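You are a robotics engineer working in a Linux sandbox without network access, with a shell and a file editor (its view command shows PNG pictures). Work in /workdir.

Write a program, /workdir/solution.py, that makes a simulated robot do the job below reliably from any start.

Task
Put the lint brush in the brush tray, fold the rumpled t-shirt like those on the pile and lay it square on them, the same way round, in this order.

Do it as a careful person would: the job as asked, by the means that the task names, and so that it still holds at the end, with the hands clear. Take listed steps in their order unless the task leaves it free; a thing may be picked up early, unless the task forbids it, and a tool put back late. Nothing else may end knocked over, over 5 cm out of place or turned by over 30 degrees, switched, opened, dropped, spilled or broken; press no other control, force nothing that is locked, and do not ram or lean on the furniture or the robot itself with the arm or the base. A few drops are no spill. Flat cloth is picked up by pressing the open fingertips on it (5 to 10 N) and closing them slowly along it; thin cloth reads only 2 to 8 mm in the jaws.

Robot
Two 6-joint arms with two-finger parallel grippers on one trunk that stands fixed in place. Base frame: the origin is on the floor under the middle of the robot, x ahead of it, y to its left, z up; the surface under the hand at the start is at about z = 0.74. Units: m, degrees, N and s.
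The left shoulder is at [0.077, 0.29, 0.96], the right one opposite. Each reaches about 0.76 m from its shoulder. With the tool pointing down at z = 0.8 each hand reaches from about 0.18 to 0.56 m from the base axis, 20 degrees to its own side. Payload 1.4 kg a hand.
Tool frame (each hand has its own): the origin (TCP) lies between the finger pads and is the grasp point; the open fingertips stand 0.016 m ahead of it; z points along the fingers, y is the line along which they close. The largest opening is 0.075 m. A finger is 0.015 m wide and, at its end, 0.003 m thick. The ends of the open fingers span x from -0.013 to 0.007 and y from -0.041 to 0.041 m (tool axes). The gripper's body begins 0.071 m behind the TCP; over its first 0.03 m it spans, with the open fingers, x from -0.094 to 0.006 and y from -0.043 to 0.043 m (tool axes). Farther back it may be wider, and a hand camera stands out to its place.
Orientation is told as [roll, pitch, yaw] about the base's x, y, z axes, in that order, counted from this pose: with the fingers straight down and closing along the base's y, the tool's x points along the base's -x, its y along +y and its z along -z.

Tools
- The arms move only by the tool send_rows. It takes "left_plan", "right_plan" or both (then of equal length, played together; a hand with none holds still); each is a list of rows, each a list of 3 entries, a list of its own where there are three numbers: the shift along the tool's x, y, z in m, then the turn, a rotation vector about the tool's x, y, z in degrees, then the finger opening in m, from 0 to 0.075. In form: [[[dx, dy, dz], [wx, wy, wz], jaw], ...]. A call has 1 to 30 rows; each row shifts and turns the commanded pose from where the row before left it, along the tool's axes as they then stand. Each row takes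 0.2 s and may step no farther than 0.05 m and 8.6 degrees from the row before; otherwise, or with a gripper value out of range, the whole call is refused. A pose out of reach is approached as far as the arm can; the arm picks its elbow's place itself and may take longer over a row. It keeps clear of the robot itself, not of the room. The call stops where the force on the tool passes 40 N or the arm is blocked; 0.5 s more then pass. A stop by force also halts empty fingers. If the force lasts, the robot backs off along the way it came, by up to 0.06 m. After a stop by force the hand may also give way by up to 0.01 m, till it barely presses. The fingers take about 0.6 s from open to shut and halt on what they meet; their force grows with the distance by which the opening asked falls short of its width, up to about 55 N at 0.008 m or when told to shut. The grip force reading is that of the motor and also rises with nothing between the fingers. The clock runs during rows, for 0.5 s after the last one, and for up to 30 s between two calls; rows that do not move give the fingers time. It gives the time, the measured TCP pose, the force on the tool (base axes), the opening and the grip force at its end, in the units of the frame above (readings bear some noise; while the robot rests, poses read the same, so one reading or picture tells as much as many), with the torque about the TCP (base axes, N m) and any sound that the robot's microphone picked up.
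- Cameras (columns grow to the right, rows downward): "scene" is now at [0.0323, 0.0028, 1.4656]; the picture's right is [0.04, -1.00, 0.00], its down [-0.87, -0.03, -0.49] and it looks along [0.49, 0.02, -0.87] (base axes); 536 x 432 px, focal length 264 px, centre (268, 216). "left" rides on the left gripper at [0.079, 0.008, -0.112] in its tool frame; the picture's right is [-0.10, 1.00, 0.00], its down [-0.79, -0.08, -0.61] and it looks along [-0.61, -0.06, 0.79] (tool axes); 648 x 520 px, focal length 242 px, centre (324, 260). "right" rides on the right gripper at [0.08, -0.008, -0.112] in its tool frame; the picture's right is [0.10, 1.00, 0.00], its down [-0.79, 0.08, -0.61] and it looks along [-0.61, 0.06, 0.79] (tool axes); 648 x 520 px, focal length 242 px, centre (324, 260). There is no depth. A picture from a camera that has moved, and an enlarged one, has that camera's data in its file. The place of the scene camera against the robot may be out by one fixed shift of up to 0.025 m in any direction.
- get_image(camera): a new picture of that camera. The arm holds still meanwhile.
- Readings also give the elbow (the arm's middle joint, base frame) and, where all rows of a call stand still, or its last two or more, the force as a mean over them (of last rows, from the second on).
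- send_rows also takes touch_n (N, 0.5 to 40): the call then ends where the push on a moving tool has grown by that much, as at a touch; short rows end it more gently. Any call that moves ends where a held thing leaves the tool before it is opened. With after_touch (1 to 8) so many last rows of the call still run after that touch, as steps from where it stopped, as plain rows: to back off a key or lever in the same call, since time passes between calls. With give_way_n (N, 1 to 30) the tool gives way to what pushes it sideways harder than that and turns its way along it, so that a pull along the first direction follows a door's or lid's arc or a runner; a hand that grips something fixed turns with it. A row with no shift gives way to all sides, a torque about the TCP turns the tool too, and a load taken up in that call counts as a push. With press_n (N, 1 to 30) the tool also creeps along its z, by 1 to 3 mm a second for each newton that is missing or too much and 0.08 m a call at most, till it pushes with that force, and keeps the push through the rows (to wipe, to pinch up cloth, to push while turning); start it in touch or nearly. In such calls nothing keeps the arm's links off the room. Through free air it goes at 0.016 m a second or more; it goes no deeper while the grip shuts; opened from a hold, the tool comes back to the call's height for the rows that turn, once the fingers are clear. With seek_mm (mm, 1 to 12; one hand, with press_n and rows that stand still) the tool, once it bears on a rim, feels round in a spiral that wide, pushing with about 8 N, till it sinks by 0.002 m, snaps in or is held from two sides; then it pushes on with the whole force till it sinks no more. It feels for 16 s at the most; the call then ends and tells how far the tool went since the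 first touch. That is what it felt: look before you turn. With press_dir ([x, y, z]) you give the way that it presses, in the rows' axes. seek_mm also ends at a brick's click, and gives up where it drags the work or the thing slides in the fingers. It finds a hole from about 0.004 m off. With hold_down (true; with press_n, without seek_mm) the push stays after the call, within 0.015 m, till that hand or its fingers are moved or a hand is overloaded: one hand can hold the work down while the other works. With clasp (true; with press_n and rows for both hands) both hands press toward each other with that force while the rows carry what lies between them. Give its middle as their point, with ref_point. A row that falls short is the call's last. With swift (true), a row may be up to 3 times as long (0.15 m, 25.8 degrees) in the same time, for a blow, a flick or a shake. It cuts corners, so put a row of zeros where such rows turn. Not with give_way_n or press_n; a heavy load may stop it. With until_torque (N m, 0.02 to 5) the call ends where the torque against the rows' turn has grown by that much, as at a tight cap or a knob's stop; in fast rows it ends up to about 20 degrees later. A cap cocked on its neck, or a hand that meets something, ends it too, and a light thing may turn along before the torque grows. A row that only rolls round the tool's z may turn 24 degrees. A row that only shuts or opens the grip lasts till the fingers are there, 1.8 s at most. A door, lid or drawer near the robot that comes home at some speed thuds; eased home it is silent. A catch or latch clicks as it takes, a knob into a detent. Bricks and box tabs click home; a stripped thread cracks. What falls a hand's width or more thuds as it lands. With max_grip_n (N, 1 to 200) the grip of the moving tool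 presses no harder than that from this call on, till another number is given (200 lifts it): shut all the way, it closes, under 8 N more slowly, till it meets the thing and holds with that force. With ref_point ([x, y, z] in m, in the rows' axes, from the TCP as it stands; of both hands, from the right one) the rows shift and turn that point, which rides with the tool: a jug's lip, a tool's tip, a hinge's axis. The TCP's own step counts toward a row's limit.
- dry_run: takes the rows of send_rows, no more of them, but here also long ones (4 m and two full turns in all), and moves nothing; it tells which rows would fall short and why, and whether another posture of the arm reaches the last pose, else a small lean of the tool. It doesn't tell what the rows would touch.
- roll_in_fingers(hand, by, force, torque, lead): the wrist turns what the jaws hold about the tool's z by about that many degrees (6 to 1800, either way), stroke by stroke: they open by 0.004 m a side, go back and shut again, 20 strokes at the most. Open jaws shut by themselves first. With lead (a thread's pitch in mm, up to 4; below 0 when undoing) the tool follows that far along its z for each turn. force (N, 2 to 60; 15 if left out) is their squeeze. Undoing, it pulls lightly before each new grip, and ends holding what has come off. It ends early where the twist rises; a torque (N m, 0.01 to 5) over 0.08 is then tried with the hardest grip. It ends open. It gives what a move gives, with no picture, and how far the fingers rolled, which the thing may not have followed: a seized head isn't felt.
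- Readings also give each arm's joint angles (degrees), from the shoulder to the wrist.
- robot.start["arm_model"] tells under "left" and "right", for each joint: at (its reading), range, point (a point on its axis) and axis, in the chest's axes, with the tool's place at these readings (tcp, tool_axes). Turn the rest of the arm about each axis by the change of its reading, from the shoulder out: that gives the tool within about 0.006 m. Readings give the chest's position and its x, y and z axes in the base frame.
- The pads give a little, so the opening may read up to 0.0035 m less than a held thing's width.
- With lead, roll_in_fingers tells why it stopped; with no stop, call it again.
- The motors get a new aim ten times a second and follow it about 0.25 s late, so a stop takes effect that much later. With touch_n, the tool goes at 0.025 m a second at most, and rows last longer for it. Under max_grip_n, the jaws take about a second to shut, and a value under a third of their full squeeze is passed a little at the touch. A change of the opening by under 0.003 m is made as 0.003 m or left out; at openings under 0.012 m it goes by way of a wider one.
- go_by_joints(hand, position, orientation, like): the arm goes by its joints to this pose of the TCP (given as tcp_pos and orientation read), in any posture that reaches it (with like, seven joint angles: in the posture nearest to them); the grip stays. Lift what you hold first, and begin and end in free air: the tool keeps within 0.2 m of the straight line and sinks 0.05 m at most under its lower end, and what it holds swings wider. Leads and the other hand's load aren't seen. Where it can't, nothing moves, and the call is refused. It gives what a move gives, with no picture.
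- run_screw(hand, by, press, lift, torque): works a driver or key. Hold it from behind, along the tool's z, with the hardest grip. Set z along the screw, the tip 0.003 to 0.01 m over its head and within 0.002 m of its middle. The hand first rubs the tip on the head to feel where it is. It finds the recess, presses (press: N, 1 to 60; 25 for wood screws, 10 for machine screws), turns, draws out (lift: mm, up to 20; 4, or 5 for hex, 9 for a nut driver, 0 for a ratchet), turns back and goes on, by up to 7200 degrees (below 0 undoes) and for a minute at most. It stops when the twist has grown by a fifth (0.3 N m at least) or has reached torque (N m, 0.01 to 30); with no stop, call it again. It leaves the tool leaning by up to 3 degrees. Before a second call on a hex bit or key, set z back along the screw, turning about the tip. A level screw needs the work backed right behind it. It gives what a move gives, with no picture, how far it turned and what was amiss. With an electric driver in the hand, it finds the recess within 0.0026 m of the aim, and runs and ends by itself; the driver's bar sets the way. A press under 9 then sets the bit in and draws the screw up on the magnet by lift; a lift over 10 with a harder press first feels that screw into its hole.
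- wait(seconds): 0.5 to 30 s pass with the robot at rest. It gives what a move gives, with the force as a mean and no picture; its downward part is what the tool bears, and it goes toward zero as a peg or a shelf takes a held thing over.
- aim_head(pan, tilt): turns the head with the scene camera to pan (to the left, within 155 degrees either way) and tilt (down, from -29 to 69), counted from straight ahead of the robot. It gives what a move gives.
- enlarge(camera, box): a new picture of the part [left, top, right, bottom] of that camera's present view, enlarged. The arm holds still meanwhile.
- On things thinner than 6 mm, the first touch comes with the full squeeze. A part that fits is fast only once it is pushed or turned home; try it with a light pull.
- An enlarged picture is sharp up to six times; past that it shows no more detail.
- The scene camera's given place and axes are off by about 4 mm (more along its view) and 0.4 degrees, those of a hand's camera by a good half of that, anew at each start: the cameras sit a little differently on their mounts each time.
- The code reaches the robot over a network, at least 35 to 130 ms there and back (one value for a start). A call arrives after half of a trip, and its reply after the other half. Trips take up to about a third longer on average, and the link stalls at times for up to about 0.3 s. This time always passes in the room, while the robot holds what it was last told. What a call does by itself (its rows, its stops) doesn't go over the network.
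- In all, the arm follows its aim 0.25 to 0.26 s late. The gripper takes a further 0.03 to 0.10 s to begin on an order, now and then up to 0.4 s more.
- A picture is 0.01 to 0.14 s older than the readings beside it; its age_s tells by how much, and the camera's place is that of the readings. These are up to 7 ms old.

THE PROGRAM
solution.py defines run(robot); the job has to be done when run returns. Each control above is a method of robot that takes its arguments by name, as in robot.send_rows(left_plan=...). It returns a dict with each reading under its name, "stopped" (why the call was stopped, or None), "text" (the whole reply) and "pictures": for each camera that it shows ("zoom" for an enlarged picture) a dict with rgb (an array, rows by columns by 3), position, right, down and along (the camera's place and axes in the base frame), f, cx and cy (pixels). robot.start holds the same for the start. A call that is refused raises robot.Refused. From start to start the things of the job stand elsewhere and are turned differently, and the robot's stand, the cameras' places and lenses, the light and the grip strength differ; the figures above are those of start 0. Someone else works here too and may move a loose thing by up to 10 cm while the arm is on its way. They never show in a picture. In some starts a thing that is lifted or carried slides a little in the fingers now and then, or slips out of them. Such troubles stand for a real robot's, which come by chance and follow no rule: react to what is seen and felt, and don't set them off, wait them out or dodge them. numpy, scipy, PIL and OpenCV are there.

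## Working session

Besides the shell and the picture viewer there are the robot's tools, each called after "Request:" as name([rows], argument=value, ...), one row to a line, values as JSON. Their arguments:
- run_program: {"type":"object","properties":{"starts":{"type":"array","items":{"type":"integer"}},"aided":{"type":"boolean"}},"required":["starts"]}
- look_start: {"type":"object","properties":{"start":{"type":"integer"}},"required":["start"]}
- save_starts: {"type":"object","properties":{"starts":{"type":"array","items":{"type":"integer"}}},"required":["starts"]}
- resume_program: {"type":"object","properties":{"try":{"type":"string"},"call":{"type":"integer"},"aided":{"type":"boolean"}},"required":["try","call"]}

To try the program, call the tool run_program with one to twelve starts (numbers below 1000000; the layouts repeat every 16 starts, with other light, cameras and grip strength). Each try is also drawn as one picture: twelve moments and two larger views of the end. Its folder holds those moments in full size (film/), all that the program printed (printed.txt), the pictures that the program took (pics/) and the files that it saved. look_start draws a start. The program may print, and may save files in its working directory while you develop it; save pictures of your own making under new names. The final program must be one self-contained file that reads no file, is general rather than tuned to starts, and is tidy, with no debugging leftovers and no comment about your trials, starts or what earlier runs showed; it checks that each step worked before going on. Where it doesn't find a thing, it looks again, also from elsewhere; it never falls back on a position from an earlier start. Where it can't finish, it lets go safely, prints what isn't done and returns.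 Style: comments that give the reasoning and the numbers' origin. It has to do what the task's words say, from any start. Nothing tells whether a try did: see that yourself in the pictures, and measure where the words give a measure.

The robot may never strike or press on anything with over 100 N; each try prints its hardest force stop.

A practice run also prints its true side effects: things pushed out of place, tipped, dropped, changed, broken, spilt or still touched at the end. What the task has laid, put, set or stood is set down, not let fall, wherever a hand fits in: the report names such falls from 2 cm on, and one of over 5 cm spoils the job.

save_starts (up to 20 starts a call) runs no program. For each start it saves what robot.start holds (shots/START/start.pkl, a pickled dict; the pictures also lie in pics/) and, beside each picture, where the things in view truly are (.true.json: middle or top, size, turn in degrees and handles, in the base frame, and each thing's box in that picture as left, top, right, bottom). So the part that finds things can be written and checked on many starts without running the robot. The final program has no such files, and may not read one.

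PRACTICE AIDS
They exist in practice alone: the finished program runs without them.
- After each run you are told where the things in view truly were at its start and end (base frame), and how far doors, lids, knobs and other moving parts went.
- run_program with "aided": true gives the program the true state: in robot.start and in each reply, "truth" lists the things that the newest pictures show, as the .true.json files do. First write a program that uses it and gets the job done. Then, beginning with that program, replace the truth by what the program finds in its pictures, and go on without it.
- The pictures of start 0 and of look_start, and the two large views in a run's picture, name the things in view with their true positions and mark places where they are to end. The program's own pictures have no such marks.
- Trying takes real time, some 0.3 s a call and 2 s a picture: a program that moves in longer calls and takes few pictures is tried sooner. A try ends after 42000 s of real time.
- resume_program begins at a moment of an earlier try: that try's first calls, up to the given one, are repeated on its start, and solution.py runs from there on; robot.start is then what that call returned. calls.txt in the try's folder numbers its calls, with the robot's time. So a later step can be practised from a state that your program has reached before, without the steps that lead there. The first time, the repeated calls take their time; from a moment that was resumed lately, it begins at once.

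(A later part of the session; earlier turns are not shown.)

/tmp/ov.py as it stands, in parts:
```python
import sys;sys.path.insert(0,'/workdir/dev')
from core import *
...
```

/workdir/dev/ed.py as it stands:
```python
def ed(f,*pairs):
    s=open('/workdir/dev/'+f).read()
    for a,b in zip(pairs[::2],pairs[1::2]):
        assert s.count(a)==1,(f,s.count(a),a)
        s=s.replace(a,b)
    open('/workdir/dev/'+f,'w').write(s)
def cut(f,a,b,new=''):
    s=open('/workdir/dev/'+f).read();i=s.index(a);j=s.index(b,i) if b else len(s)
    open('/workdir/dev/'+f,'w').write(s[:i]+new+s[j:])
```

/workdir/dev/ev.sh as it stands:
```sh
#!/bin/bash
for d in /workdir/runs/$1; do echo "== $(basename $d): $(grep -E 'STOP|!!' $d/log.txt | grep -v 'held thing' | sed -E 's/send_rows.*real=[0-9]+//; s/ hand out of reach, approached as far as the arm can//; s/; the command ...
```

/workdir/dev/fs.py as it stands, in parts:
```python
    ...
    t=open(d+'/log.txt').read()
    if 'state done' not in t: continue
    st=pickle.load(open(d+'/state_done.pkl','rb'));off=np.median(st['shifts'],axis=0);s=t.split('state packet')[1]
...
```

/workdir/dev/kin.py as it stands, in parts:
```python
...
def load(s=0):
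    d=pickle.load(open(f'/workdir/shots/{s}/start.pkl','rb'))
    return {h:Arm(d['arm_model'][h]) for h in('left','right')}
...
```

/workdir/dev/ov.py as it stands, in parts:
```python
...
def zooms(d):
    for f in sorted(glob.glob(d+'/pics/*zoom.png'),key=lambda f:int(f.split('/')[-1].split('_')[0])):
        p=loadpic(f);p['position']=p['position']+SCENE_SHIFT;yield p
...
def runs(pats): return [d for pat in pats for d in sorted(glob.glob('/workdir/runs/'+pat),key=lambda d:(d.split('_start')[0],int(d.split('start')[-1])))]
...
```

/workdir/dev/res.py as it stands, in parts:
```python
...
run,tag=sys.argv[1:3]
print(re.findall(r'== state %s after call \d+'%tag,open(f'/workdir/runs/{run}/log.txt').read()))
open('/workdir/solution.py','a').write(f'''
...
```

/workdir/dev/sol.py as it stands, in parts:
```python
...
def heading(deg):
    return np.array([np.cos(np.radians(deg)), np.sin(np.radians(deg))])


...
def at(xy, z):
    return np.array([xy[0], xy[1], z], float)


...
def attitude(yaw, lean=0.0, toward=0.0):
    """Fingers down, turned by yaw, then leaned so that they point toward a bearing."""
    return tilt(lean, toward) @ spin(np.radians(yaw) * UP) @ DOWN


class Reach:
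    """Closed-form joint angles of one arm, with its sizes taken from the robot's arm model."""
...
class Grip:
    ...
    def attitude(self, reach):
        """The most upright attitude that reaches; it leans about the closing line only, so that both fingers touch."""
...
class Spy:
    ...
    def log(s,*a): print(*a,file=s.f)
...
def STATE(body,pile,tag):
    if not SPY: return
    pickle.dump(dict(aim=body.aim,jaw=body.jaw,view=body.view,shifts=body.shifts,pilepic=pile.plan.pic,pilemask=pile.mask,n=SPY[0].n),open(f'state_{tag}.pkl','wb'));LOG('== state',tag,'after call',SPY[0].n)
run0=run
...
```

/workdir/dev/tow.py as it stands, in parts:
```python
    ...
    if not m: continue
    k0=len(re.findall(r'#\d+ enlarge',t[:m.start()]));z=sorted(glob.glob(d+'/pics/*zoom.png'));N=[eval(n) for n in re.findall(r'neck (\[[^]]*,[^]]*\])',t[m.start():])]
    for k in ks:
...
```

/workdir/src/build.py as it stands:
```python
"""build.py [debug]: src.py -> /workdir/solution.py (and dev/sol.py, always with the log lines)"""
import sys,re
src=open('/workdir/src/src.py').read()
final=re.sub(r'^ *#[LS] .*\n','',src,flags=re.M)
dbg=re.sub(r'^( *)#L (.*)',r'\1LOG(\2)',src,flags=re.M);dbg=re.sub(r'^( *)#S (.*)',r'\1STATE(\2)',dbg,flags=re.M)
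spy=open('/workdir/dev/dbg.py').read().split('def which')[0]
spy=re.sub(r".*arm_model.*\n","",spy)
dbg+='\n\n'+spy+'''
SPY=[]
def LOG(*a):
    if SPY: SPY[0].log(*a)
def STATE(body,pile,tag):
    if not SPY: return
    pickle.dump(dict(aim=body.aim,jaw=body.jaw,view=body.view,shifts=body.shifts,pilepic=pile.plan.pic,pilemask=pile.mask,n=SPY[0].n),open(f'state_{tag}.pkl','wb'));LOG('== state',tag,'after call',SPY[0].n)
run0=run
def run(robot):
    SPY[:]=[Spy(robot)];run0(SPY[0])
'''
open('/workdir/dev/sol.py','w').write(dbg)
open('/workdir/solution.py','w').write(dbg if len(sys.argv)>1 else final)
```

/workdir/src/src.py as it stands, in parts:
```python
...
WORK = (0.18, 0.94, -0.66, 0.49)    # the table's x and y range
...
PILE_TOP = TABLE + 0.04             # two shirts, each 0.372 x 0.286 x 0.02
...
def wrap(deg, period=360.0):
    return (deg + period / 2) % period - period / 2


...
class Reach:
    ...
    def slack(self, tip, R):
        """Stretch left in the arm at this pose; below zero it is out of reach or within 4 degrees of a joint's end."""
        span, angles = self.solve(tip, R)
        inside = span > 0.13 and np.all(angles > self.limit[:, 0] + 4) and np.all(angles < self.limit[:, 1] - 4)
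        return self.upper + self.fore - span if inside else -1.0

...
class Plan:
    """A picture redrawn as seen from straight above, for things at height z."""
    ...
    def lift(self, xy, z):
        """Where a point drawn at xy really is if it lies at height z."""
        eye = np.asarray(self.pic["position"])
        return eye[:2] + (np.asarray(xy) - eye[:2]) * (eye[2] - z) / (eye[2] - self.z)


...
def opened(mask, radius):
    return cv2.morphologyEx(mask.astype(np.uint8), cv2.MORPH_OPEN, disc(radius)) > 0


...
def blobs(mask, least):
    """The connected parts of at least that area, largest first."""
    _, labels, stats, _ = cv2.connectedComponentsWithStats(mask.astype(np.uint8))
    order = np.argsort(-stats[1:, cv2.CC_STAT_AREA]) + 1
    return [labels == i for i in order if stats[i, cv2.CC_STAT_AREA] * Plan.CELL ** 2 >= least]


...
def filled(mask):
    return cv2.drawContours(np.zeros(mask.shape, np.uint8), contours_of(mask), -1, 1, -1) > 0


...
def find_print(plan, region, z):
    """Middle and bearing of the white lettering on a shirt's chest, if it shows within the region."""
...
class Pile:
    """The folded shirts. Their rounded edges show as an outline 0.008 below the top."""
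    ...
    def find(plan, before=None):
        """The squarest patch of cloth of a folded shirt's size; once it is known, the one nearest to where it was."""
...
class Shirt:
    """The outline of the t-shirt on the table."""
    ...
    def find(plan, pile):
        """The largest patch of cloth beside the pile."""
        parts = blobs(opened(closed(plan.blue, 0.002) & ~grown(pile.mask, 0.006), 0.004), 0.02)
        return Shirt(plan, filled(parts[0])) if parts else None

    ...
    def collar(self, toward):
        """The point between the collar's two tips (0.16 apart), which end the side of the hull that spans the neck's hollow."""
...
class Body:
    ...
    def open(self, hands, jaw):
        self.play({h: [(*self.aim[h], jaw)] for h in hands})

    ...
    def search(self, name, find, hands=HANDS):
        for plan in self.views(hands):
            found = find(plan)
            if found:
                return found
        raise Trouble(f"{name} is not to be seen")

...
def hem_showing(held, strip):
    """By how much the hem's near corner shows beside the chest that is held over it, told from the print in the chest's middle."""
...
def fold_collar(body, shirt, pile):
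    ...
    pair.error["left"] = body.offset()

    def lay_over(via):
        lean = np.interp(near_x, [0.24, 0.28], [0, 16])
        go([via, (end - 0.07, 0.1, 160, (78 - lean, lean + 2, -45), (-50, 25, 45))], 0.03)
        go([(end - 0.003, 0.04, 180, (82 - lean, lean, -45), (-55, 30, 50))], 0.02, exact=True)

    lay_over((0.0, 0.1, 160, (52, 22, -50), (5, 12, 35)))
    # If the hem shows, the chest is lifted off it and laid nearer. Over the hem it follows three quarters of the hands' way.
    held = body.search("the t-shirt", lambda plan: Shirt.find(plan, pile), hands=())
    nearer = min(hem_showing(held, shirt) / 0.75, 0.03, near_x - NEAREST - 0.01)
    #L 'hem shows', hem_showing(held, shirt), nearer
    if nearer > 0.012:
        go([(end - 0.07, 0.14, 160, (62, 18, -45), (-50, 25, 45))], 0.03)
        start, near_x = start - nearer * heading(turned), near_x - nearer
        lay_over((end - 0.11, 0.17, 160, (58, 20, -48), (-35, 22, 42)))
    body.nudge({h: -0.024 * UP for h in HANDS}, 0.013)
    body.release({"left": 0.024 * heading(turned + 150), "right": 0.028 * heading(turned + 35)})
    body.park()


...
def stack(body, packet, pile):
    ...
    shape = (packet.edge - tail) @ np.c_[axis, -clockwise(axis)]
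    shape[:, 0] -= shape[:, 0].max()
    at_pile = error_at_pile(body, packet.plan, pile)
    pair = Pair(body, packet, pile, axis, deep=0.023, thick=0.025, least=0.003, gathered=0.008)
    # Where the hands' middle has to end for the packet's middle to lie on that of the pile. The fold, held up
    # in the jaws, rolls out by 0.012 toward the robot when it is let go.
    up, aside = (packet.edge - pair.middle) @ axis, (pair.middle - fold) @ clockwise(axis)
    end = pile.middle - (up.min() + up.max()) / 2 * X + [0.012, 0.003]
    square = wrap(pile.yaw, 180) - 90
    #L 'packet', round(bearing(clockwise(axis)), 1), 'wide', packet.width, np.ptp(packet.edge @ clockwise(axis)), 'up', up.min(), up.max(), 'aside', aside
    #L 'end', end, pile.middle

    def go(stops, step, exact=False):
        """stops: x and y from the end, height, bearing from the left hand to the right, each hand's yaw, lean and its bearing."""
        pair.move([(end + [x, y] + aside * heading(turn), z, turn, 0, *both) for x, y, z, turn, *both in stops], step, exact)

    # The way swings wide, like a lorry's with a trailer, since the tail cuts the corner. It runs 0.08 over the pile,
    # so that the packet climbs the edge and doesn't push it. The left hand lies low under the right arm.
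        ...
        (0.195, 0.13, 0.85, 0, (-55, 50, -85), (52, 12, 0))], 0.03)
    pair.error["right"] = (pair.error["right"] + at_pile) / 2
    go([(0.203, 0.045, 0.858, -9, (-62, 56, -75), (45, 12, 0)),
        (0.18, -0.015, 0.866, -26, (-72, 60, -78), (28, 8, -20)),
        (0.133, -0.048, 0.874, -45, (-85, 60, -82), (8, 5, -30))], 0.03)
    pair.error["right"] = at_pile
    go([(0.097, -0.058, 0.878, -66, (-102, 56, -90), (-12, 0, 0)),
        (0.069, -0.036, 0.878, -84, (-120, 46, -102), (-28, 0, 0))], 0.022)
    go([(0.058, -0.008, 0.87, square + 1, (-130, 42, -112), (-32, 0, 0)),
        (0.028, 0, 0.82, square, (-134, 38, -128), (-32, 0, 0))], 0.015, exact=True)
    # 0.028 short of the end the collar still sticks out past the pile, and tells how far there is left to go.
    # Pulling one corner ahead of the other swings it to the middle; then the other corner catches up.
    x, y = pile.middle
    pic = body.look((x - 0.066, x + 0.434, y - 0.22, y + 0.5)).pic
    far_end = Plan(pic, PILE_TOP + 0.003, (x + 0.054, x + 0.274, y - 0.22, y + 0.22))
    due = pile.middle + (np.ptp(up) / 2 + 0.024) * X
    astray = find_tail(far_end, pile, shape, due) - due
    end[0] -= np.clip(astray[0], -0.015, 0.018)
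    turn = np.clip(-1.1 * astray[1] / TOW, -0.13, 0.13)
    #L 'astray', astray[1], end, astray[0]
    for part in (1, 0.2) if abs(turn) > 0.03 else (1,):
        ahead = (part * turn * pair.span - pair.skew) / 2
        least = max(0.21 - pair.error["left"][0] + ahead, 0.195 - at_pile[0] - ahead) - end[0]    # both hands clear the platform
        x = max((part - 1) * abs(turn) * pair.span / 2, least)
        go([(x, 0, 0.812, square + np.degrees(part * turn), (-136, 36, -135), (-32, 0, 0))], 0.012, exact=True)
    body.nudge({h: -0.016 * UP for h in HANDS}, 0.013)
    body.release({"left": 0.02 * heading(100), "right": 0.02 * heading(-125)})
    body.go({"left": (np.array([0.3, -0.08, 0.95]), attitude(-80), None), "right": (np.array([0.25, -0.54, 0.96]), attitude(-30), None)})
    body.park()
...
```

View /workdir/view/a.png

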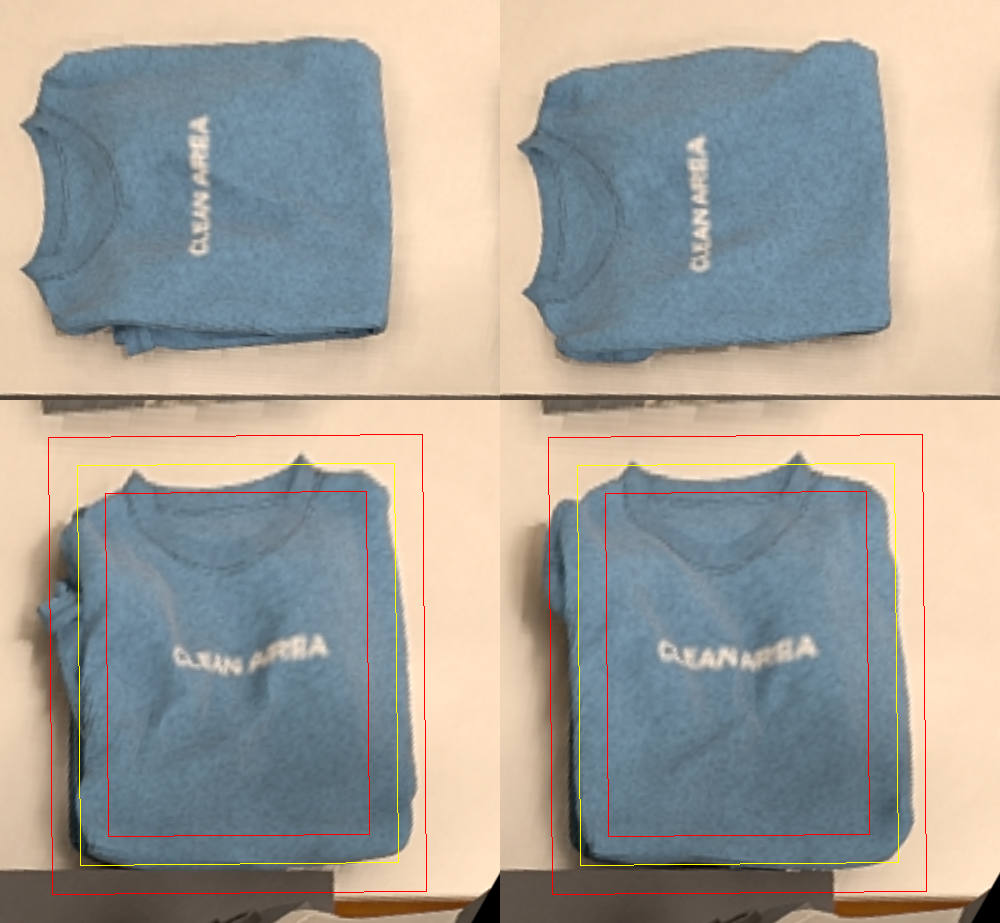

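```bash
cd /workdir/dev; cat > /tmp/k3.py <<'E'
import sys,re;sys.path.insert(0,'/workdir/dev')
from ov import *
mm=lambda *a:' '.join('%4d'%round(1000*v) for v in np.hstack(a))
for d in runs(sys.argv[1:]):
    t=open(d+'/log.txt').read();Z=list(zooms(d))
    if 'state done' not in t: continue
    K=lambda tag:len(re.findall(r'#\d+ enlarge',t.split('== state '+tag)[0]))
    pile=Pile.find(Plan(Z[0],.745,WORK));pile=Pile.find(Plan(Z[K('packet')],.745,WORK),pile)
    E=Plan(Z[K('done')],.785,(.1,.7,-.7,-.1));m=blobs(filled(opened(E.blue,.004)),.04)[0];S=Shirt(E,m);c=S.collar(X)
    E0=Plan(Z[K('packet')],.778,(.1,.7,-.7,-.2));m0=blobs(filled(opened(E0.blue,.004)),.04)[0];c0=Shirt(E0,m0).collar(X)
    pr=find_print(E,m,PILE_TOP+.03);p0=find_print(pile.plan,pile.mask,PILE_TOP)
    a=float(re.search(r'^astray (\S+)',t,re.M)[1])
    e=S.edge-pile.middle;L=[e[(e[:,0]>lo)&(e[:,0]<hi),1].max()-pile.width/2 for lo,hi in((.06,.16),(-.05,.06),(-.16,-.05))]
    e=E.lift(S.edge,.795)-pile.middle;R=[-e[(e[:,0]>lo)&(e[:,0]<hi),1].min()-pile.width/2 for lo,hi in((.06,.16),(-.05,.06),(-.16,-.05))]
    print(d.split('/')[-1],'astray',mm(a),'collar',mm(c-pile.middle) if c is not None else '   -    -','below',mm(c0-pile.middle) if c0 is not None else '   -    -','print',mm(pr[0]-p0[0]),'%5.1f'%wrap(pr[1]-p0[1],180),'left',mm(L),'right',mm(R),open(d+'/printed.txt').read().strip()[-38:])
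E
python3 /tmp/k3.py '061*' '063*' '064*' '066*'
```

```text
061_start37 astray   45 collar  169   12 below  170   15 print   -3    2   5.9 left   16   26    4 right  -19   -7   -5 
061_start38 astray    0 collar  181   -8 below  171   14 print   12   -6   5.4 left   13   13    3 right   -4    8   16 
061_start39 astray   15 collar  176   -7 below  172   14 print   -6    5  -1.6 left    9    5    3 right  -12    6    6 
061_start40 astray   18 collar  183   -1 below  171   15 print    5    8   0.7 left    4    4    6 right   -1    5    3 
061_start41 astray   21 collar  177  -12 below  172   13 print    2   18  -7.8 left    2    2    4 right   -9    5    9 
063_start42 astray    6 collar  167   19 below  172   14 print  -23   24  -0.2 left    9   19    3 right   -2   10   10 by 1.4 cm and its print is 2.3 cm off.
063_start43 astray   -6 collar  169   19 below  174   15 print  -29  -14   5.4 left    5    3    3 right    0   14   18 . Not done: lay it square on the pile.
063_start44 astray   18 collar  186  -10 below  172   16 print    3    6   2.0 left    4    4   14 right  -21  -15  -17 by 1.4 cm and its print is 0.5 cm off.
063_start45 astray   12 collar  186   -3 below  171   14 print    1   11   0.6 left    2    2    4 right   -7   11   11 by 0.8 cm and its print is 1.1 cm off.
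063_start46 astray   45 collar  166   12 below  170   14 print  -19    0   0.7 left   15   17    3 right  -11    0    0 by 1.0 cm and its print is 1.9 cm off.
063_start47 astray   12 collar  176    9 below  174   14 print  -10   -1   8.2 left   11    7    3 right  -20    0    2 by 0.6 cm and its print is 1.0 cm off.
064_start48 astray   36 collar  168    7 below  170   14 print   -2   11  -0.1 left   19   17    5 right  -14    4    4 by 1.3 cm and its print is 1.2 cm off.
064_start49 astray   21 collar  173    4 below  171   12 print   -5   -3   1.4 left    9    3    5 right    4   12   10 by 0.7 cm and its print is 0.5 cm off.
064_start50 astray  -12 collar  187  -12 below  172   16 print   22   -5   5.6 left    9    3    5 right    2    8    6 by 0.3 cm and its print is 2.2 cm off.
064_start51 astray   12 collar  175   15 below  169   14 print    2   -1   5.7 left   23   31    5 right   -2    6   12 . Not done: lay it square on the pile.
064_start52 astray   42 collar  170    9 below  172   15 print  -12   -6   6.4 left   17   15    3 right   -4    4   12 by 1.3 cm and its print is 1.2 cm off.
064_start53 astray   42 collar  166   16 below  172   12 print  -23    2   2.7 left   16   12    6 right  -19   -3    1 by 1.7 cm and its print is 2.3 cm off.
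066_start51 astray   36 collar  180   18 below  169   14 print    4   10   1.4 left   27   25    5 right   -4    6   10 by 2.3 cm and its print is 1.0 cm off.
```

```bash
cd /workdir/dev; cat > /tmp/e.py <<'E'
from ed import *
ed('../src/src.py',
'''    square = wrap(pile.yaw, 180) - 90
''','''    square = wrap(pile.yaw, 180) - 93       # the trailing collar end lags some 3 degrees behind the hands' turn
''',
'''(0.058, -0.008, 0.87, square + 1,''','''(0.058, -0.008, 0.87, square + 3,''',
'''    due = pile.middle + (np.ptp(up) / 2 + 0.024) * X
''','''    due = pile.middle + [np.ptp(up) / 2 + 0.024, -0.005]    # the left shoulder is the fuller one
''',
'''TOW, -0.13, 0.13)''','''TOW, -0.11, 0.13)''',
'''for part in (1, 0.2) if abs(turn) > 0.03 else (1,):''','''for part in (1, 0.5) if turn < -0.05 else (1,):''',
'''then the other corner catches up.''','''then the left one takes up its slack.''',
'''    # If the hem shows, the chest is lifted off it and laid nearer. Over the hem it follows three quarters of the hands' way.
''','''    # If the hem shows by more than 0.01, the chest is lifted off it and laid that much nearer.
''',
'''hem_showing(held, shirt) / 0.75, 0.03,''','''hem_showing(held, shirt), 0.03,''',
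'''if nearer > 0.012:''','''if nearer > 0.01:''')
E
PYTHONPATH=. python3 /tmp/e.py; python3 ../src/build.py debug; python3 /tmp/eq.py 2>&1 | grep -v CLOSE | head -5
```

```text
153 {'zoom': 2, 'left': 0, 'right': 0}
Trying again: the t-shirt hasn't the shape that this step needs.
Traceback (most recent call last):
  File "/tmp/eq.py", line 21, in <module>
    A=go(0);B=go(1)
```

Request:
run_program(starts=[54,55,56,57,58,59])

```text
start 54: the program ran to its end; ended at 347 s after 200 calls; force stops 0; side effects: none; picture: runs/067_start54/film.png
truly, at the start (base frame, m): lint brush middle [0.502, 0.333, 0.752], turned 4.0 degrees; cleanroom t-shirt middle [0.451, -0.041, 0.754], its own corners (two of the hem, then the upper outer ends) [[0.212, 0.164, 0.742], [0.201, -0.19, 0.764], [0.577, -0.237, 0.743], [0.594, 0.231, 0.747]], the middle of its top edge [0.597, -0.049, 0.77], 44% lying open; folded cleanroom t-shirt middle [0.366, -0.396, 0.769], turned -89.0 degrees; folded cleanroom t-shirt middle [0.384, -0.403, 0.749], turned -92.0 degrees
truly, at the end (base frame, m): lint brush middle [0.709, -0.349, 0.756], turned -67.0 degrees; brush tray top [0.71, -0.353, 0.744], turned -71.0 degrees; cleanroom t-shirt middle [0.344, -0.395, 0.794], its own corners (two of the hem, then the upper outer ends) [[0.44, -0.293, 0.785], [0.437, -0.398, 0.792], [0.353, -0.419, 0.79], [0.428, -0.413, 0.81]], the middle of its top edge [0.527, -0.384, 0.781], 27% lying open; folded cleanroom t-shirt middle [0.366, -0.396, 0.769], turned -89.0 degrees; folded cleanroom t-shirt middle [0.384, -0.403, 0.749], turned -92.0 degrees
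The t-shirt lies on the pile: it passes the pile's edges by 1.1 cm and its print is 0.6 cm off.

start 55: the program ran to its end; ended at 346 s after 199 calls; force stops 0; side effects: none; picture: runs/067_start55/film.png
truly, at the start (base frame, m): lint brush middle [0.441, 0.303, 0.752], turned -21.0 degrees; cleanroom t-shirt middle [0.451, -0.041, 0.754], its own corners (two of the hem, then the upper outer ends) [[0.212, 0.164, 0.742], [0.201, -0.19, 0.764], [0.577, -0.237, 0.743], [0.594, 0.231, 0.747]], the middle of its top edge [0.597, -0.049, 0.77], 44% lying open; folded cleanroom t-shirt middle [0.367, -0.396, 0.769], turned -89.0 degrees; folded cleanroom t-shirt middle [0.385, -0.403, 0.749], turned -91.0 degrees
truly, at the end (base frame, m): lint brush middle [0.669, -0.349, 0.756], turned -86.0 degrees; brush tray top [0.677, -0.358, 0.744], turned -80.0 degrees; cleanroom t-shirt middle [0.34, -0.396, 0.793], its own corners (two of the hem, then the upper outer ends) [[0.432, -0.322, 0.792], [0.449, -0.455, 0.788], [0.344, -0.415, 0.784], [0.411, -0.425, 0.808]], the middle of its top edge [0.53, -0.372, 0.781], 29% lying open; folded cleanroom t-shirt middle [0.367, -0.396, 0.769], turned -89.0 degrees; folded cleanroom t-shirt middle [0.385, -0.403, 0.749], turned -91.0 degrees
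The t-shirt lies on the pile: it passes the pile's edges by 2.1 cm and its print is 0.9 cm off.

start 56: the program ran to its end; ended at 342 s after 201 calls; force stops 0; side effects: none; picture: runs/067_start56/film.png
truly, at the start (base frame, m): lint brush middle [0.351, 0.264, 0.752], turned -6.0 degrees; brush tray top [0.753, -0.282, 0.744], turned -85.0 degrees; cleanroom t-shirt middle [0.451, -0.041, 0.754], its own corners (two of the hem, then the upper outer ends) [[0.212, 0.164, 0.742], [0.201, -0.19, 0.764], [0.577, -0.237, 0.743], [0.594, 0.231, 0.747]], the middle of its top edge [0.597, -0.049, 0.77], 44% lying open; folded cleanroom t-shirt middle [0.367, -0.396, 0.769], turned -89.0 degrees; folded cleanroom t-shirt middle [0.385, -0.403, 0.749], turned -91.0 degrees
truly, at the end (base frame, m): lint brush middle [0.745, -0.284, 0.756], turned -91.0 degrees; brush tray top [0.752, -0.282, 0.744], turned -85.0 degrees; cleanroom t-shirt middle [0.347, -0.392, 0.795], its own corners (two of the hem, then the upper outer ends) [[0.456, -0.314, 0.792], [0.442, -0.437, 0.789], [0.325, -0.438, 0.784], [0.451, -0.391, 0.785]], the middle of its top edge [0.542, -0.401, 0.781], 29% lying open; folded cleanroom t-shirt middle [0.367, -0.396, 0.769], turned -89.0 degrees; folded cleanroom t-shirt middle [0.385, -0.403, 0.749], turned -91.0 degrees
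The t-shirt lies on the pile: it passes the pile's edges by 2.1 cm and its print is 0.8 cm off.

start 57: the program ran to its end; ended at 377 s after 218 calls; force stops 0; side effects: lint brush was let fall 2 cm into its place; picture: runs/067_start57/film.png
truly, at the start (base frame, m): lint brush middle [0.404, 0.315, 0.752], turned -45.0 degrees; brush tray top [0.696, -0.401, 0.744], turned -85.0 degrees; cleanroom t-shirt middle [0.451, -0.041, 0.754], its own corners (two of the hem, then the upper outer ends) [[0.212, 0.164, 0.742], [0.201, -0.19, 0.764], [0.577, -0.237, 0.743], [0.594, 0.231, 0.747]], the middle of its top edge [0.597, -0.049, 0.77], 44% lying open; folded cleanroom t-shirt middle [0.367, -0.396, 0.769], turned -89.0 degrees; folded cleanroom t-shirt middle [0.385, -0.403, 0.749], turned -91.0 degrees
truly, at the end (base frame, m): lint brush middle [0.707, -0.408, 0.756], turned -86.0 degrees; brush tray top [0.696, -0.401, 0.744], turned -85.0 degrees; cleanroom t-shirt middle [0.333, -0.379, 0.794], its own corners (two of the hem, then the upper outer ends) [[0.411, -0.292, 0.787], [0.438, -0.417, 0.793], [0.307, -0.432, 0.787], [0.43, -0.381, 0.784]], the middle of its top edge [0.518, -0.354, 0.781], 25% lying open; folded cleanroom t-shirt middle [0.367, -0.396, 0.769], turned -89.0 degrees; folded cleanroom t-shirt middle [0.385, -0.403, 0.749], turned -91.0 degrees
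Stopped: the t-shirt doesn't lie square: it passes the pile's edges by 4.8 cm and its print is 1.7 cm off. Not done: lay it square on the pile.

start 58: the program ran to its end; ended at 361 s after 201 calls; force stops 0; side effects: none; picture: runs/067_start58/film.png
truly, at the start (base frame, m): lint brush middle [0.452, 0.317, 0.752], turned 6.0 degrees; brush tray top [0.73, -0.36, 0.744], turned -95.0 degrees; cleanroom t-shirt middle [0.451, -0.041, 0.754], its own corners (two of the hem, then the upper outer ends) [[0.212, 0.164, 0.742], [0.201, -0.19, 0.764], [0.577, -0.237, 0.743], [0.594, 0.231, 0.747]], the middle of its top edge [0.597, -0.049, 0.77], 44% lying open; folded cleanroom t-shirt middle [0.367, -0.396, 0.769], turned -89.0 degrees; folded cleanroom t-shirt middle [0.385, -0.403, 0.749], turned -91.0 degrees
truly, at the end (base frame, m): lint brush middle [0.727, -0.36, 0.756], turned -97.0 degrees; brush tray top [0.729, -0.36, 0.744], turned -94.0 degrees; cleanroom t-shirt middle [0.338, -0.388, 0.795], its own corners (two of the hem, then the upper outer ends) [[0.432, -0.328, 0.784], [0.439, -0.484, 0.797], [0.314, -0.464, 0.787], [0.403, -0.426, 0.786]], the middle of its top edge [0.525, -0.356, 0.781], 27% lying open; folded cleanroom t-shirt middle [0.367, -0.396, 0.769], turned -89.0 degrees; folded cleanroom t-shirt middle [0.385, -0.403, 0.749], turned -91.0 degrees
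The t-shirt lies on the pile: it passes the pile's edges by 2.3 cm and its print is 2.1 cm off.

start 59: the program ran to its end; ended at 345 s after 206 calls; force stops 0; side effects: none; picture: runs/067_start59/film.png
truly, at the start (base frame, m): lint brush middle [0.47, 0.322, 0.752], turned 12.0 degrees; brush tray top [0.723, -0.36, 0.744], turned -104.0 degrees; cleanroom t-shirt middle [0.451, -0.041, 0.754], its own corners (two of the hem, then the upper outer ends) [[0.212, 0.164, 0.742], [0.201, -0.19, 0.764], [0.577, -0.237, 0.743], [0.594, 0.231, 0.747]], the middle of its top edge [0.597, -0.049, 0.77], 44% lying open; folded cleanroom t-shirt middle [0.367, -0.396, 0.769], turned -89.0 degrees; folded cleanroom t-shirt middle [0.385, -0.403, 0.749], turned -91.0 degrees
truly, at the end (base frame, m): lint brush middle [0.711, -0.346, 0.756], turned -105.0 degrees; brush tray top [0.722, -0.36, 0.744], turned -104.0 degrees; cleanroom t-shirt middle [0.341, -0.398, 0.794], its own corners (two of the hem, then the upper outer ends) [[0.44, -0.313, 0.791], [0.447, -0.457, 0.791], [0.343, -0.417, 0.792], [0.416, -0.434, 0.807]], the middle of its top edge [0.523, -0.405, 0.781], 27% lying open; folded cleanroom t-shirt middle [0.367, -0.396, 0.769], turned -89.0 degrees; folded cleanroom t-shirt middle [0.385, -0.403, 0.749], turned -91.0 degrees
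The t-shirt lies on the pile: it passes the pile's edges by 0.5 cm and its print is 1.1 cm off.
```

```bash
cd /workdir/dev; python3 /tmp/k3.py '067*'; python3 /tmp/k.py '067*'; cp ../view/a.png ../view/b.png; grep -E '^(hem shows|at pile)' ../runs/067*/log.txt | cut -c8-; ./ev.sh '067*'; python3 ov.py '067*'
```

```text
067_start54 astray   30 collar  182   16 below  171   16 print    3   -6   7.9 left   16   14    2 right  -17    0    6 by 1.1 cm and its print is 0.6 cm off.
067_start55 astray   36 collar  182   29 below  170   15 print    7   10   9.5 left   24   16    4 right  -13    1    5 by 2.1 cm and its print is 0.9 cm off.
067_start56 astray   42 collar  191   -3 below  171   13 print    8    3  -9.6 left   27   17    5 right  -14    8   10 by 2.1 cm and its print is 0.8 cm off.
067_start57 astray   60 collar  169   49 below  171   14 print    2   17  10.3 left   53   53    7 right  -20  -14   -6 . Not done: lay it square on the pile.
067_start58 astray   60 collar  179   38 below  172   16 print   -1   21   3.9 left   28   24    6 right  -20   -9   -9 by 2.3 cm and its print is 2.1 cm off.
067_start59 astray   21 collar  182   -3 below  172   16 print   11   10  -1.7 left    9    9    3 right  -16   10   10 by 0.5 cm and its print is 1.1 cm off.
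54 bump   -5 drift   -3 near  141  148  146  145 far  136  135  142  150 col    3 | len  377 tail  -11 lim    8 final   -2 errs  -10   -8
55 bump   -2 drift   -5 near  137  141  141  136 far  139  145  145  142 col   -1 | len  379 tail  -21 lim   15 final   -8 errs    1   -1
56 bump    3 drift   -2 near  144  152  153  151 far  139  142  144  156 col    4 | len  376 tail  -11 lim    8 final    3 errs  -16  -12
57 bump    0 drift   14 near  135  138  136  136 far  122  134  141  143 col    8 | len  378 tail  -28 lim   15 final  -11 errs  -15   -8
58 bump   -2 drift  -12 near  132  138  142  142 far  137  144  145  147 col   -2 | len  376 tail  -23 lim   15 final  -10 errs   12   -5
59 bump    7 drift    4 near  133  140  139  143 far  128  133  146  148 col    4 | len  366 tail  -10 lim    4 final   -6 errs    8    0
/067_start54/log.txt:hem shows 0.009559503870960023 0.009559503870960023
/067_start54/log.txt:at pile [-0.00762077 -0.00618587] 0.018796006926129285
/067_start55/log.txt:hem shows -0.006528988501413535 -0.006528988501413535
/067_start55/log.txt:at pile [-0.00144391 -0.00689667] 0.018768557042922802
/067_start56/log.txt:hem shows -0.0002729877925291002 -0.0002729877925291002
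/067_start56/log.txt:at pile [-0.0120864   0.00933845] 0.010466555731662238
/067_start57/log.txt:hem shows -0.0381456860737109 -0.0381456860737109
/067_start57/log.txt:at pile [-0.0079486   0.01311348] 0.017963671783108766
/067_start58/log.txt:hem shows -0.01110174345324752 -0.01110174345324752
/067_start58/log.txt:at pile [-0.00493546  0.00245387] 0.014574610149018079
/067_start59/log.txt:hem shows -0.001524568810371968 -0.001524568810371968
/067_start59/log.txt:at pile [-0.00046527  0.00269413] 0.008720523553558972
== 067_start54: 
 l .024 .004| r .021 .003|pair .299 -.162 .512 -.143 .211 -.010 l: -.009 -.018 r: -.000 .003|strip 2.3 length .619 tips .062|top -.39 end .204 .040 drift -.002| l .031 .005| r .027 .005|pair .302 -.092 .519 -.057 .211 -.021 l: -.010 -.011 r: -.002 .001|packet 3.7 wide .293 .298 up -.041 .335 aside .003|astray .030 .239 -.391 -.008|
== 067_start55: 
 l .023 .003| r .019 .004|pair .286 -.173 .492 -.168 .204 -3.024e-05 l: .000 -.010 r: -.005 -.012|strip 1.4 length .619 tips .060|top -.393 end .204 .043 drift -.005| l .030 .005| r .026 .005|pair .276 -.094 .500 -.080 .216 .000 l: .000 -.009 r: .010 -.001 |packet 3.7 wide .286 .290 up -.039 .339 aside .005|astray .036 .234 -.387 -.016|
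== 067_start56: #67  !!left: row 2 (row 2: the arm can't take that pose from this posture; short by 0.009 m and 0.0 degrees)|
 l .022 .004| r .019 .004|pair .306 -.197 .519 -.172 .212 -.012 l: -.016 -.017 r: -9.775e-03 -4.724e-05|strip 3.5 length .614 tips .055|top -.4 end .207 .059 drift -.001| l .030 .006| r .029 .006|pair .293 -.091 .529 -.070 .228 .001 l: -.016 -.023 r: -.009 .001|packet 5.4 wide .307 .309 up -.037 .338 aside .001|astray .041 .238 -.395 -.008|
== 067_start57: 
 l .027 .003| r .020 .003|pair .300 -.156 .475 -.155 .173 .007 l: -.014 -.004 r: -.009 -.002|strip 2.7 length .624 tips .050|top -.4 end .218 .059 drift .014| l .031 .006| r .027 .004|pair .322 -.087 .533 -.060 .204 .000 l: -.014 -.004 r: -.012 -.009|packet 7.4 wide .280 .281 up -.041 .336 aside .003|astray .06 .249 -.391 -.024|
== 067_start58: 
 l .014 .005| r .020 .004|pair .268 -.182 .473 -.146 .203 -.032 l: .009 .031 r: -.025 -.007|strip .9 length .629 tips .052|top -.4 end .214 .050 drift -.011| l .027 .006| r .027 .004|pair .231 -.091 .456 -.086 .217 .003 l: .012 .022 r: -.022 -.001|packet 2.1 wide .291 .290 up -.034 .341 aside .004|astray .06 .234 -.402 -.020|
== 067_start59: 
 l .019 .003| r .021 .004|pair .290 -.163 .493 -.154 .201 -.004 l: -.001 .015 r: .001 -.001|strip 1.5 length .615 tips .055|top -.4 end .208 .058 drift .003| l .028 .005| r .028 .007|pair .299 -.091 .521 -.070 .214 -.006 l: .008 .005 r: -.005 -.006|packet 4.0 wide .291 .292 up -.037 .328 aside -.000|astray .021 .227 -.389 -.004|
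```

View /workdir/view/a.png

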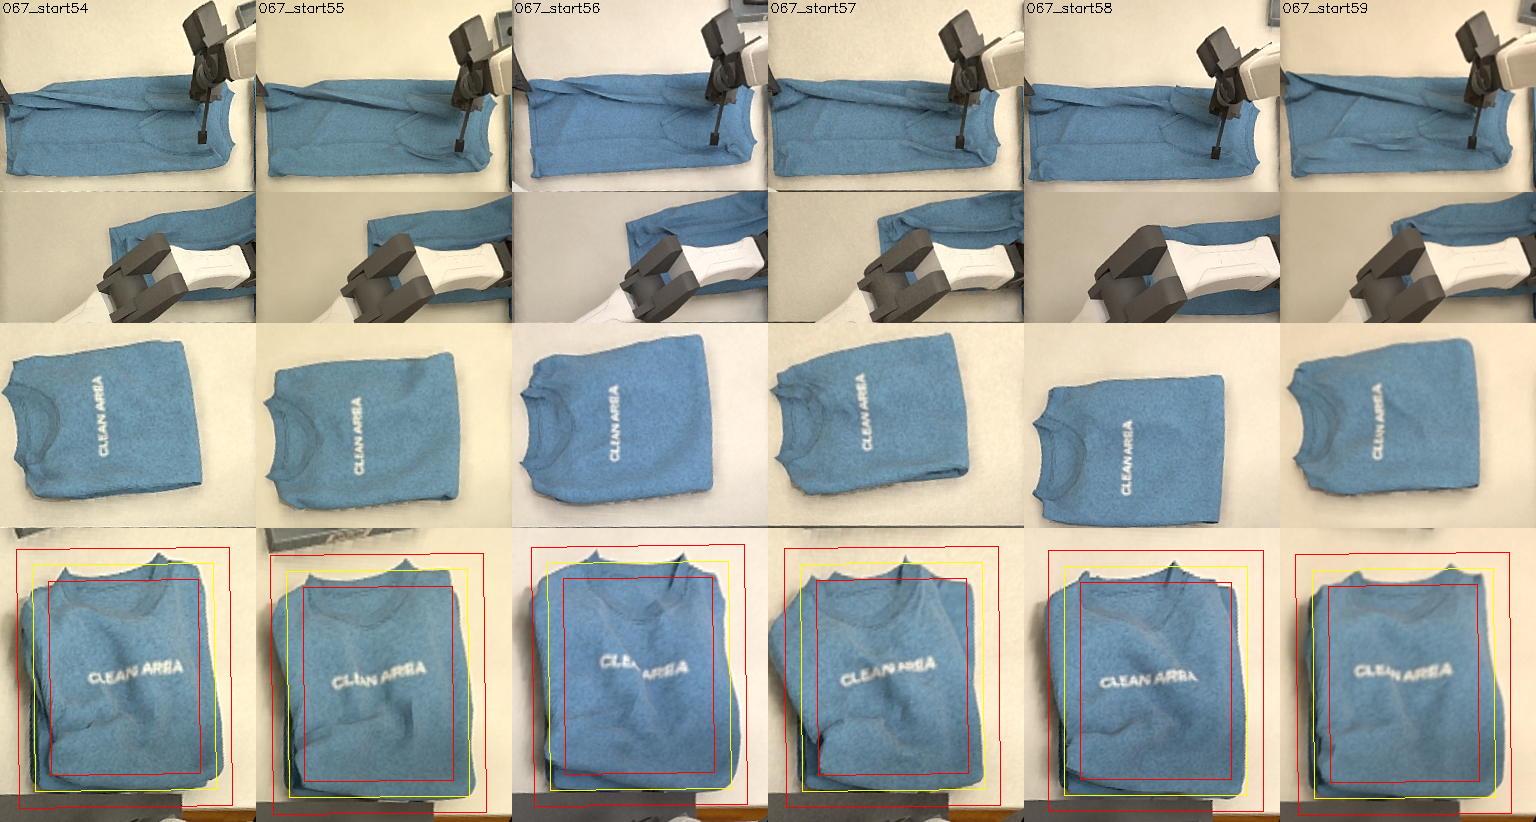

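View /workdir/view/b.png

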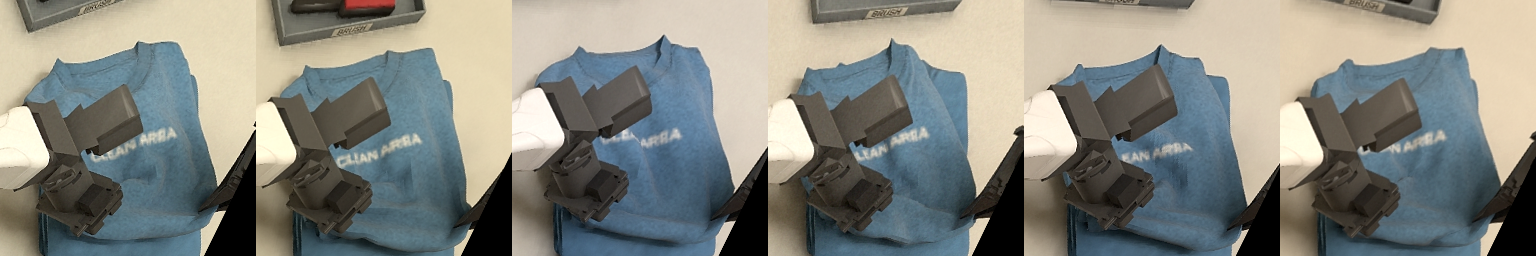

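```bash
cd /workdir/dev; sed -n '/state packet/,$p' ../runs/067_start57/log.txt | sed -n '/^pinched.*right/,$p' | cut -c1-200; grep -B3 -A0 "^pinched.*right" ../runs/067_start57/log.txt | tail -4; cat > /tmp/r.py <<'E'
import sys,pickle;sys.path.insert(0,'/workdir/dev')
from sol import *
s=pickle.load(open('/workdir/shots/0/start.pkl','rb'))
L=Reach(s['arm_model']['left'],s['chest position']);print(L.base,L.shoulder,L.upper,L.fore,L.neck,L.tool)
for d in np.arange(.66,.78,.01):
    p=at(np.array([.077,.29])+d*heading(-70),.876)
    print(round(d,2),p.round(3),[round(L.slack(p,attitude(-95,l,-78)),3) for l in (50,56,62,68,74,80,86)])
E
python3 /tmp/r.py
```

```text
pinched [('right', 'deep', np.float64(0.0278), 'width', 0.0042)]
pair [ 0.32272714 -0.08709207] [ 0.53396091 -0.06028952] 0.20492667315911475 0.0005593728167261262 {'left': array([-0.01487457, -0.00461198]), 'right': array([-0.01225316, -0.00986882])}
packet 7.4 wide 0.28081109619140626 0.2814772638663697 up -0.04165737090869368 0.3363977602115342 aside 0.0032745101874781138
end [ 0.23442363 -0.39125925] [ 0.36979382 -0.39425925]
#199 send_rows {'left_plan': 8, 'right_plan': 8} t=347.8 real=2715
      l [0.3137, -0.2505, 0.8748] [-31.9, -41.5, -42.0] F [-6.8, 10.0, -0.4] w 0.0065 g 29.6
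      r [0.5124, -0.2689, 0.8685] [-8.7, -6.7, 52.4] F [9.7, 1.6, 0.3] w 0.0038 g 31.6
#200 send_rows {'left_plan': 12, 'right_plan': 12} t=350.8 real=2753
      l [0.2834, -0.3576, 0.8822] [5.5, -65.1, -86.9] F [1.2, -1.1, -1.4] w 0.0061 g 29.1
      r [0.4273, -0.5071, 0.8894] [-2.3, -4.1, 9.3] F [-2.3, 2.3, -2.2] w 0.0038 g 31.3
#201 send_rows {'left_plan': 7, 'right_plan': 7} t=352.9 real=2782
      l [0.2781, -0.3201, 0.8866] [30.7, -49.4, -135.8] F [6.2, -15.1, -2.3] w 0.0061 g 28.4
      r [0.3052, -0.5133, 0.8979] [0.9, -0.1, -26.8] F [4.5, -2.5, 0.1] w 0.0038 g 31.3
#202 send_rows {'left_plan': 8, 'right_plan': 8} t=355.1 real=2812
      l [0.2605, -0.2888, 0.8526] [20.3, -42.9, -144.7] F [-6.4, 12.9, -0.3] w 0.0061 g 27.8
      r [0.25, -0.4811, 0.8406] [0.7, -0.6, -31.7] F [3.8, -2.0, 1.0] w 0.0038 g 32.1
#203 send_rows {'left_plan': 1, 'right_plan': 1} t=356.0 real=2825
      l [0.26, -0.2917, 0.846] [21.5, -43.1, -145.6] F [3.3, -5.9, 2.6] w 0.0061 g 28.4
      r [0.25, -0.4814, 0.8383] [0.6, -1.0, -31.7] F [3.4, -1.2, 0.6] w 0.0038 g 31.1
#204 send_rows {'left_plan': 1} t=356.8 real=2836
      l [0.2554, -0.2905, 0.8285] [21.3, -43.1, -145.8] F [3.0, -4.0, 1.1] w 0.0061 g 28.1
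#205 enlarge {'camera': 'scene', 'box': [222, 146, 466, 280]} t=None real=2837
astray 0.06 [ 0.24942363 -0.39125925] -0.02400000000000002
#206 send_rows {'left_plan': 3, 'right_plan': 3} t=358.1 real=2856
      l [0.2547, -0.2911, 0.8294] [20.7, -42.1, -148.2] F [-5.7, 11.7, 1.6] w 0.0061 g 27.9
      r [0.2242, -0.4805, 0.8293] [0.6, -0.7, -31.7] F [5.8, -3.0, -1.9] w 0.0038 g 31.5
#207 send_rows {'left_plan': 1} t=358.9 real=2868
      l [0.2547, -0.2917, 0.8262] [20.7, -42.1, -148.2] F [-6.5, 12.6, 1.3] w 0.0061 g 28.3
#208 send_rows {'left_plan': 1} t=359.7 real=2880
      l [0.2552, -0.2921, 0.8256] [21.0, -42.1, -148.4] F [2.2, -2.8, 2.1] w 0.0061 g 28.3
#209 send_rows {'left_plan': 2, 'right_plan': 2} t=360.7 real=2895
      l [0.247, -0.2917, 0.8282] [17.5, -41.9, -146.3] F [-7.2, 16.2, 0.1] w 0.0061 g 28.5
      r [0.2238, -0.4807, 0.8292] [0.6, -0.7, -31.7] F [3.2, -0.8, -0.1] w 0.0038 g 31.2
#210 send_rows {'left_plan': 1} t=361.5 real=2907
      l [0.2453, -0.2923, 0.8253] [17.5, -41.9, -146.5] F [3.0, -4.5, 1.6] w 0.0061 g 28.0
#211 send_rows {'left_plan': 2, 'right_plan': 2} t=362.5 real=2922
      l [0.2428, -0.2947, 0.8166] [18.4, -42.1, -147.3] F [2.7, -5.7, 2.8] w 0.0061 g 27.9
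      r [0.2256, -0.4829, 0.8184] [0.4, -1.4, -31.7] F [1.2, 0.1, 2.1] w 0.0038 g 31.3
#212 send_rows {'left_plan': 8, 'right_plan': 8} t=364.9 real=2959
      l [0.251, -0.2391, 0.8703] [13.1, -40.7, -143.5] F [-1.8, -0.4, -2.6] w 0.0251 g 0.0
      r [0.2098, -0.4946, 0.9035] [0.8, 0.3, -32.1] F [0.5, 1.2, -3.5] w 0.0251 g 0.1
#213 send_rows {'left_plan': 9, 'right_plan': 9} t=367.3 real=2968
      l [0.2951, -0.0794, 0.97] [5.9, -16.9, -81.5] F [5.9, -10.1, 2.7] w 0.0251 g 0.0
      r [0.245, -0.5367, 0.9808] [0.5, -0.7, -30.7] F [-3.5, 4.2, -1.8] w 0.0251 g 0.1
#214 send_rows {'left_plan': 13, 'right_plan': 13} t=370.5 real=2970
      l [0.1967, 0.332, 1.0292] [0.2, -14.9, 0.3] F [2.6, -2.2, 4.0] w 0.0749 g 0.1
      r [0.1759, -0.4804, 1.008] [0.2, -10.7, -50.2] F [4.5, -2.9, 2.7] w 0.0749 g 0.1
== state done after call 214
#215 enlarge {'camera': 'scene', 'box': [75, 124, 503, 333]} t=None real=2970
Traceback (most recent call last):
  File "solution.py", line 1442, in run
    check_stack(body, pile)
    ~~~~~~~~~~~^^^^^^^^^^^^
  File "solution.py", line 1426, in check_stack
    raise Trouble("the t-shirt doesn't lie square: " + measures)
<run_path>.Trouble: the t-shirt doesn't lie square: it passes the pile's edges by 4.8 cm and its print is 1.7 cm off

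#216 send_rows {'left_plan': 1, 'right_plan': 1} t=373.1 real=2972
      l [0.196, 0.3315, 1.0291] [-0.3, -14.8, 0.3] F [0.1, -0.6, 0.0] w 0.0441 g 0.0
      r [0.175, -0.4798, 1.0082] [0.1, -10.7, -50.0] F [1.5, -1.1, 1.9] w 0.0437 g 0.1
#217 send_rows {'left_plan': 6} t=374.8 real=2973
      l [0.1969, 0.3302, 1.0314] [-0.4, -15.0, 0.4] F [1.3, -1.9, 1.5] w 0.0749 g 0.1
#218 send_rows {'right_plan': 6} t=376.6 real=2974
      r [0.1743, -0.4784, 1.0077] [0.0, -10.8, -50.3] F [3.2, -2.5, 2.7] w 0.0745 g 0.0
      r [0.5023, -0.0848, 0.7604] [3.1, -20.6, 64.4] F [-5.3, -1.8, 8.9] w 0.0042 g 32.1
#198 send_rows {'right_plan': 2} t=345.6 real=2687
      r [0.4886, -0.0924, 0.793] [5.6, -17.3, 63.6] F [-0.8, -0.3, -3.8] w 0.0042 g 31.3
pinched [('right', 'deep', np.float64(0.0278), 'width', 0.0042)]
[0.06 0.3 ] [0.02001424 0.9599    ] 0.26403253587389564 0.25225469272146356 0.07405717577070524 [4.40894223e-02 2.54914978e-05 1.66222481e-01]
0.66 [ 0.303 -0.33   0.876] [np.float64(0.017), np.float64(0.04), np.float64(0.061), np.float64(0.08), np.float64(0.095), np.float64(0.106), np.float64(0.113)]
0.67 [ 0.306 -0.34   0.876] [np.float64(0.008), np.float64(0.031), np.float64(0.051), np.float64(0.07), np.float64(0.085), np.float64(0.096), np.float64(0.103)]
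0.68 [ 0.31  -0.349  0.876] [np.float64(-0.002), np.float64(0.021), np.float64(0.042), np.float64(0.06), np.float64(0.075), np.float64(0.086), np.float64(0.093)]
0.69 [ 0.313 -0.358  0.876] [np.float64(-0.012), np.float64(0.011), np.float64(0.032), np.float64(0.05), np.float64(0.065), np.float64(0.076), np.float64(0.083)]
0.7 [ 0.316 -0.368  0.876] [np.float64(-0.022), np.float64(0.001), np.float64(0.022), np.float64(0.04), np.float64(0.055), np.float64(0.066), np.float64(0.073)]
0.71 [ 0.32  -0.377  0.876] [np.float64(-0.031), np.float64(-0.009), np.float64(0.012), np.float64(0.03), np.float64(0.045), np.float64(0.056), np.float64(0.063)]
0.72 [ 0.323 -0.387  0.876] [np.float64(-0.041), np.float64(-0.018), np.float64(0.002), np.float64(0.02), np.float64(0.035), np.float64(0.046), np.float64(0.053)]
0.73 [ 0.327 -0.396  0.876] [np.float64(-0.051), np.float64(-0.028), np.float64(-0.008), np.float64(0.01), np.float64(0.025), np.float64(0.036), np.float64(0.043)]
0.74 [ 0.33  -0.405  0.876] [np.float64(-0.061), np.float64(-0.038), np.float64(-0.018), np.float64(0.0), np.float64(0.015), np.float64(0.026), np.float64(0.033)]
0.75 [ 0.334 -0.415  0.876] [np.float64(-0.071), np.float64(-0.048), np.float64(-0.028), np.float64(-0.01), np.float64(0.005), np.float64(0.016), np.float64(0.023)]
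0.76 [ 0.337 -0.424  0.876] [np.float64(-0.08), np.float64(-0.058), np.float64(-0.037), np.float64(-0.02), np.float64(-0.005), np.float64(0.006), np.float64(0.013)]
0.77 [ 0.34  -0.434  0.876] [np.float64(-0.09), np.float64(-0.068), np.float64(-0.047), np.float64(-0.03), np.float64(-0.015), np.float64(-0.004), np.float64(0.003)]
```

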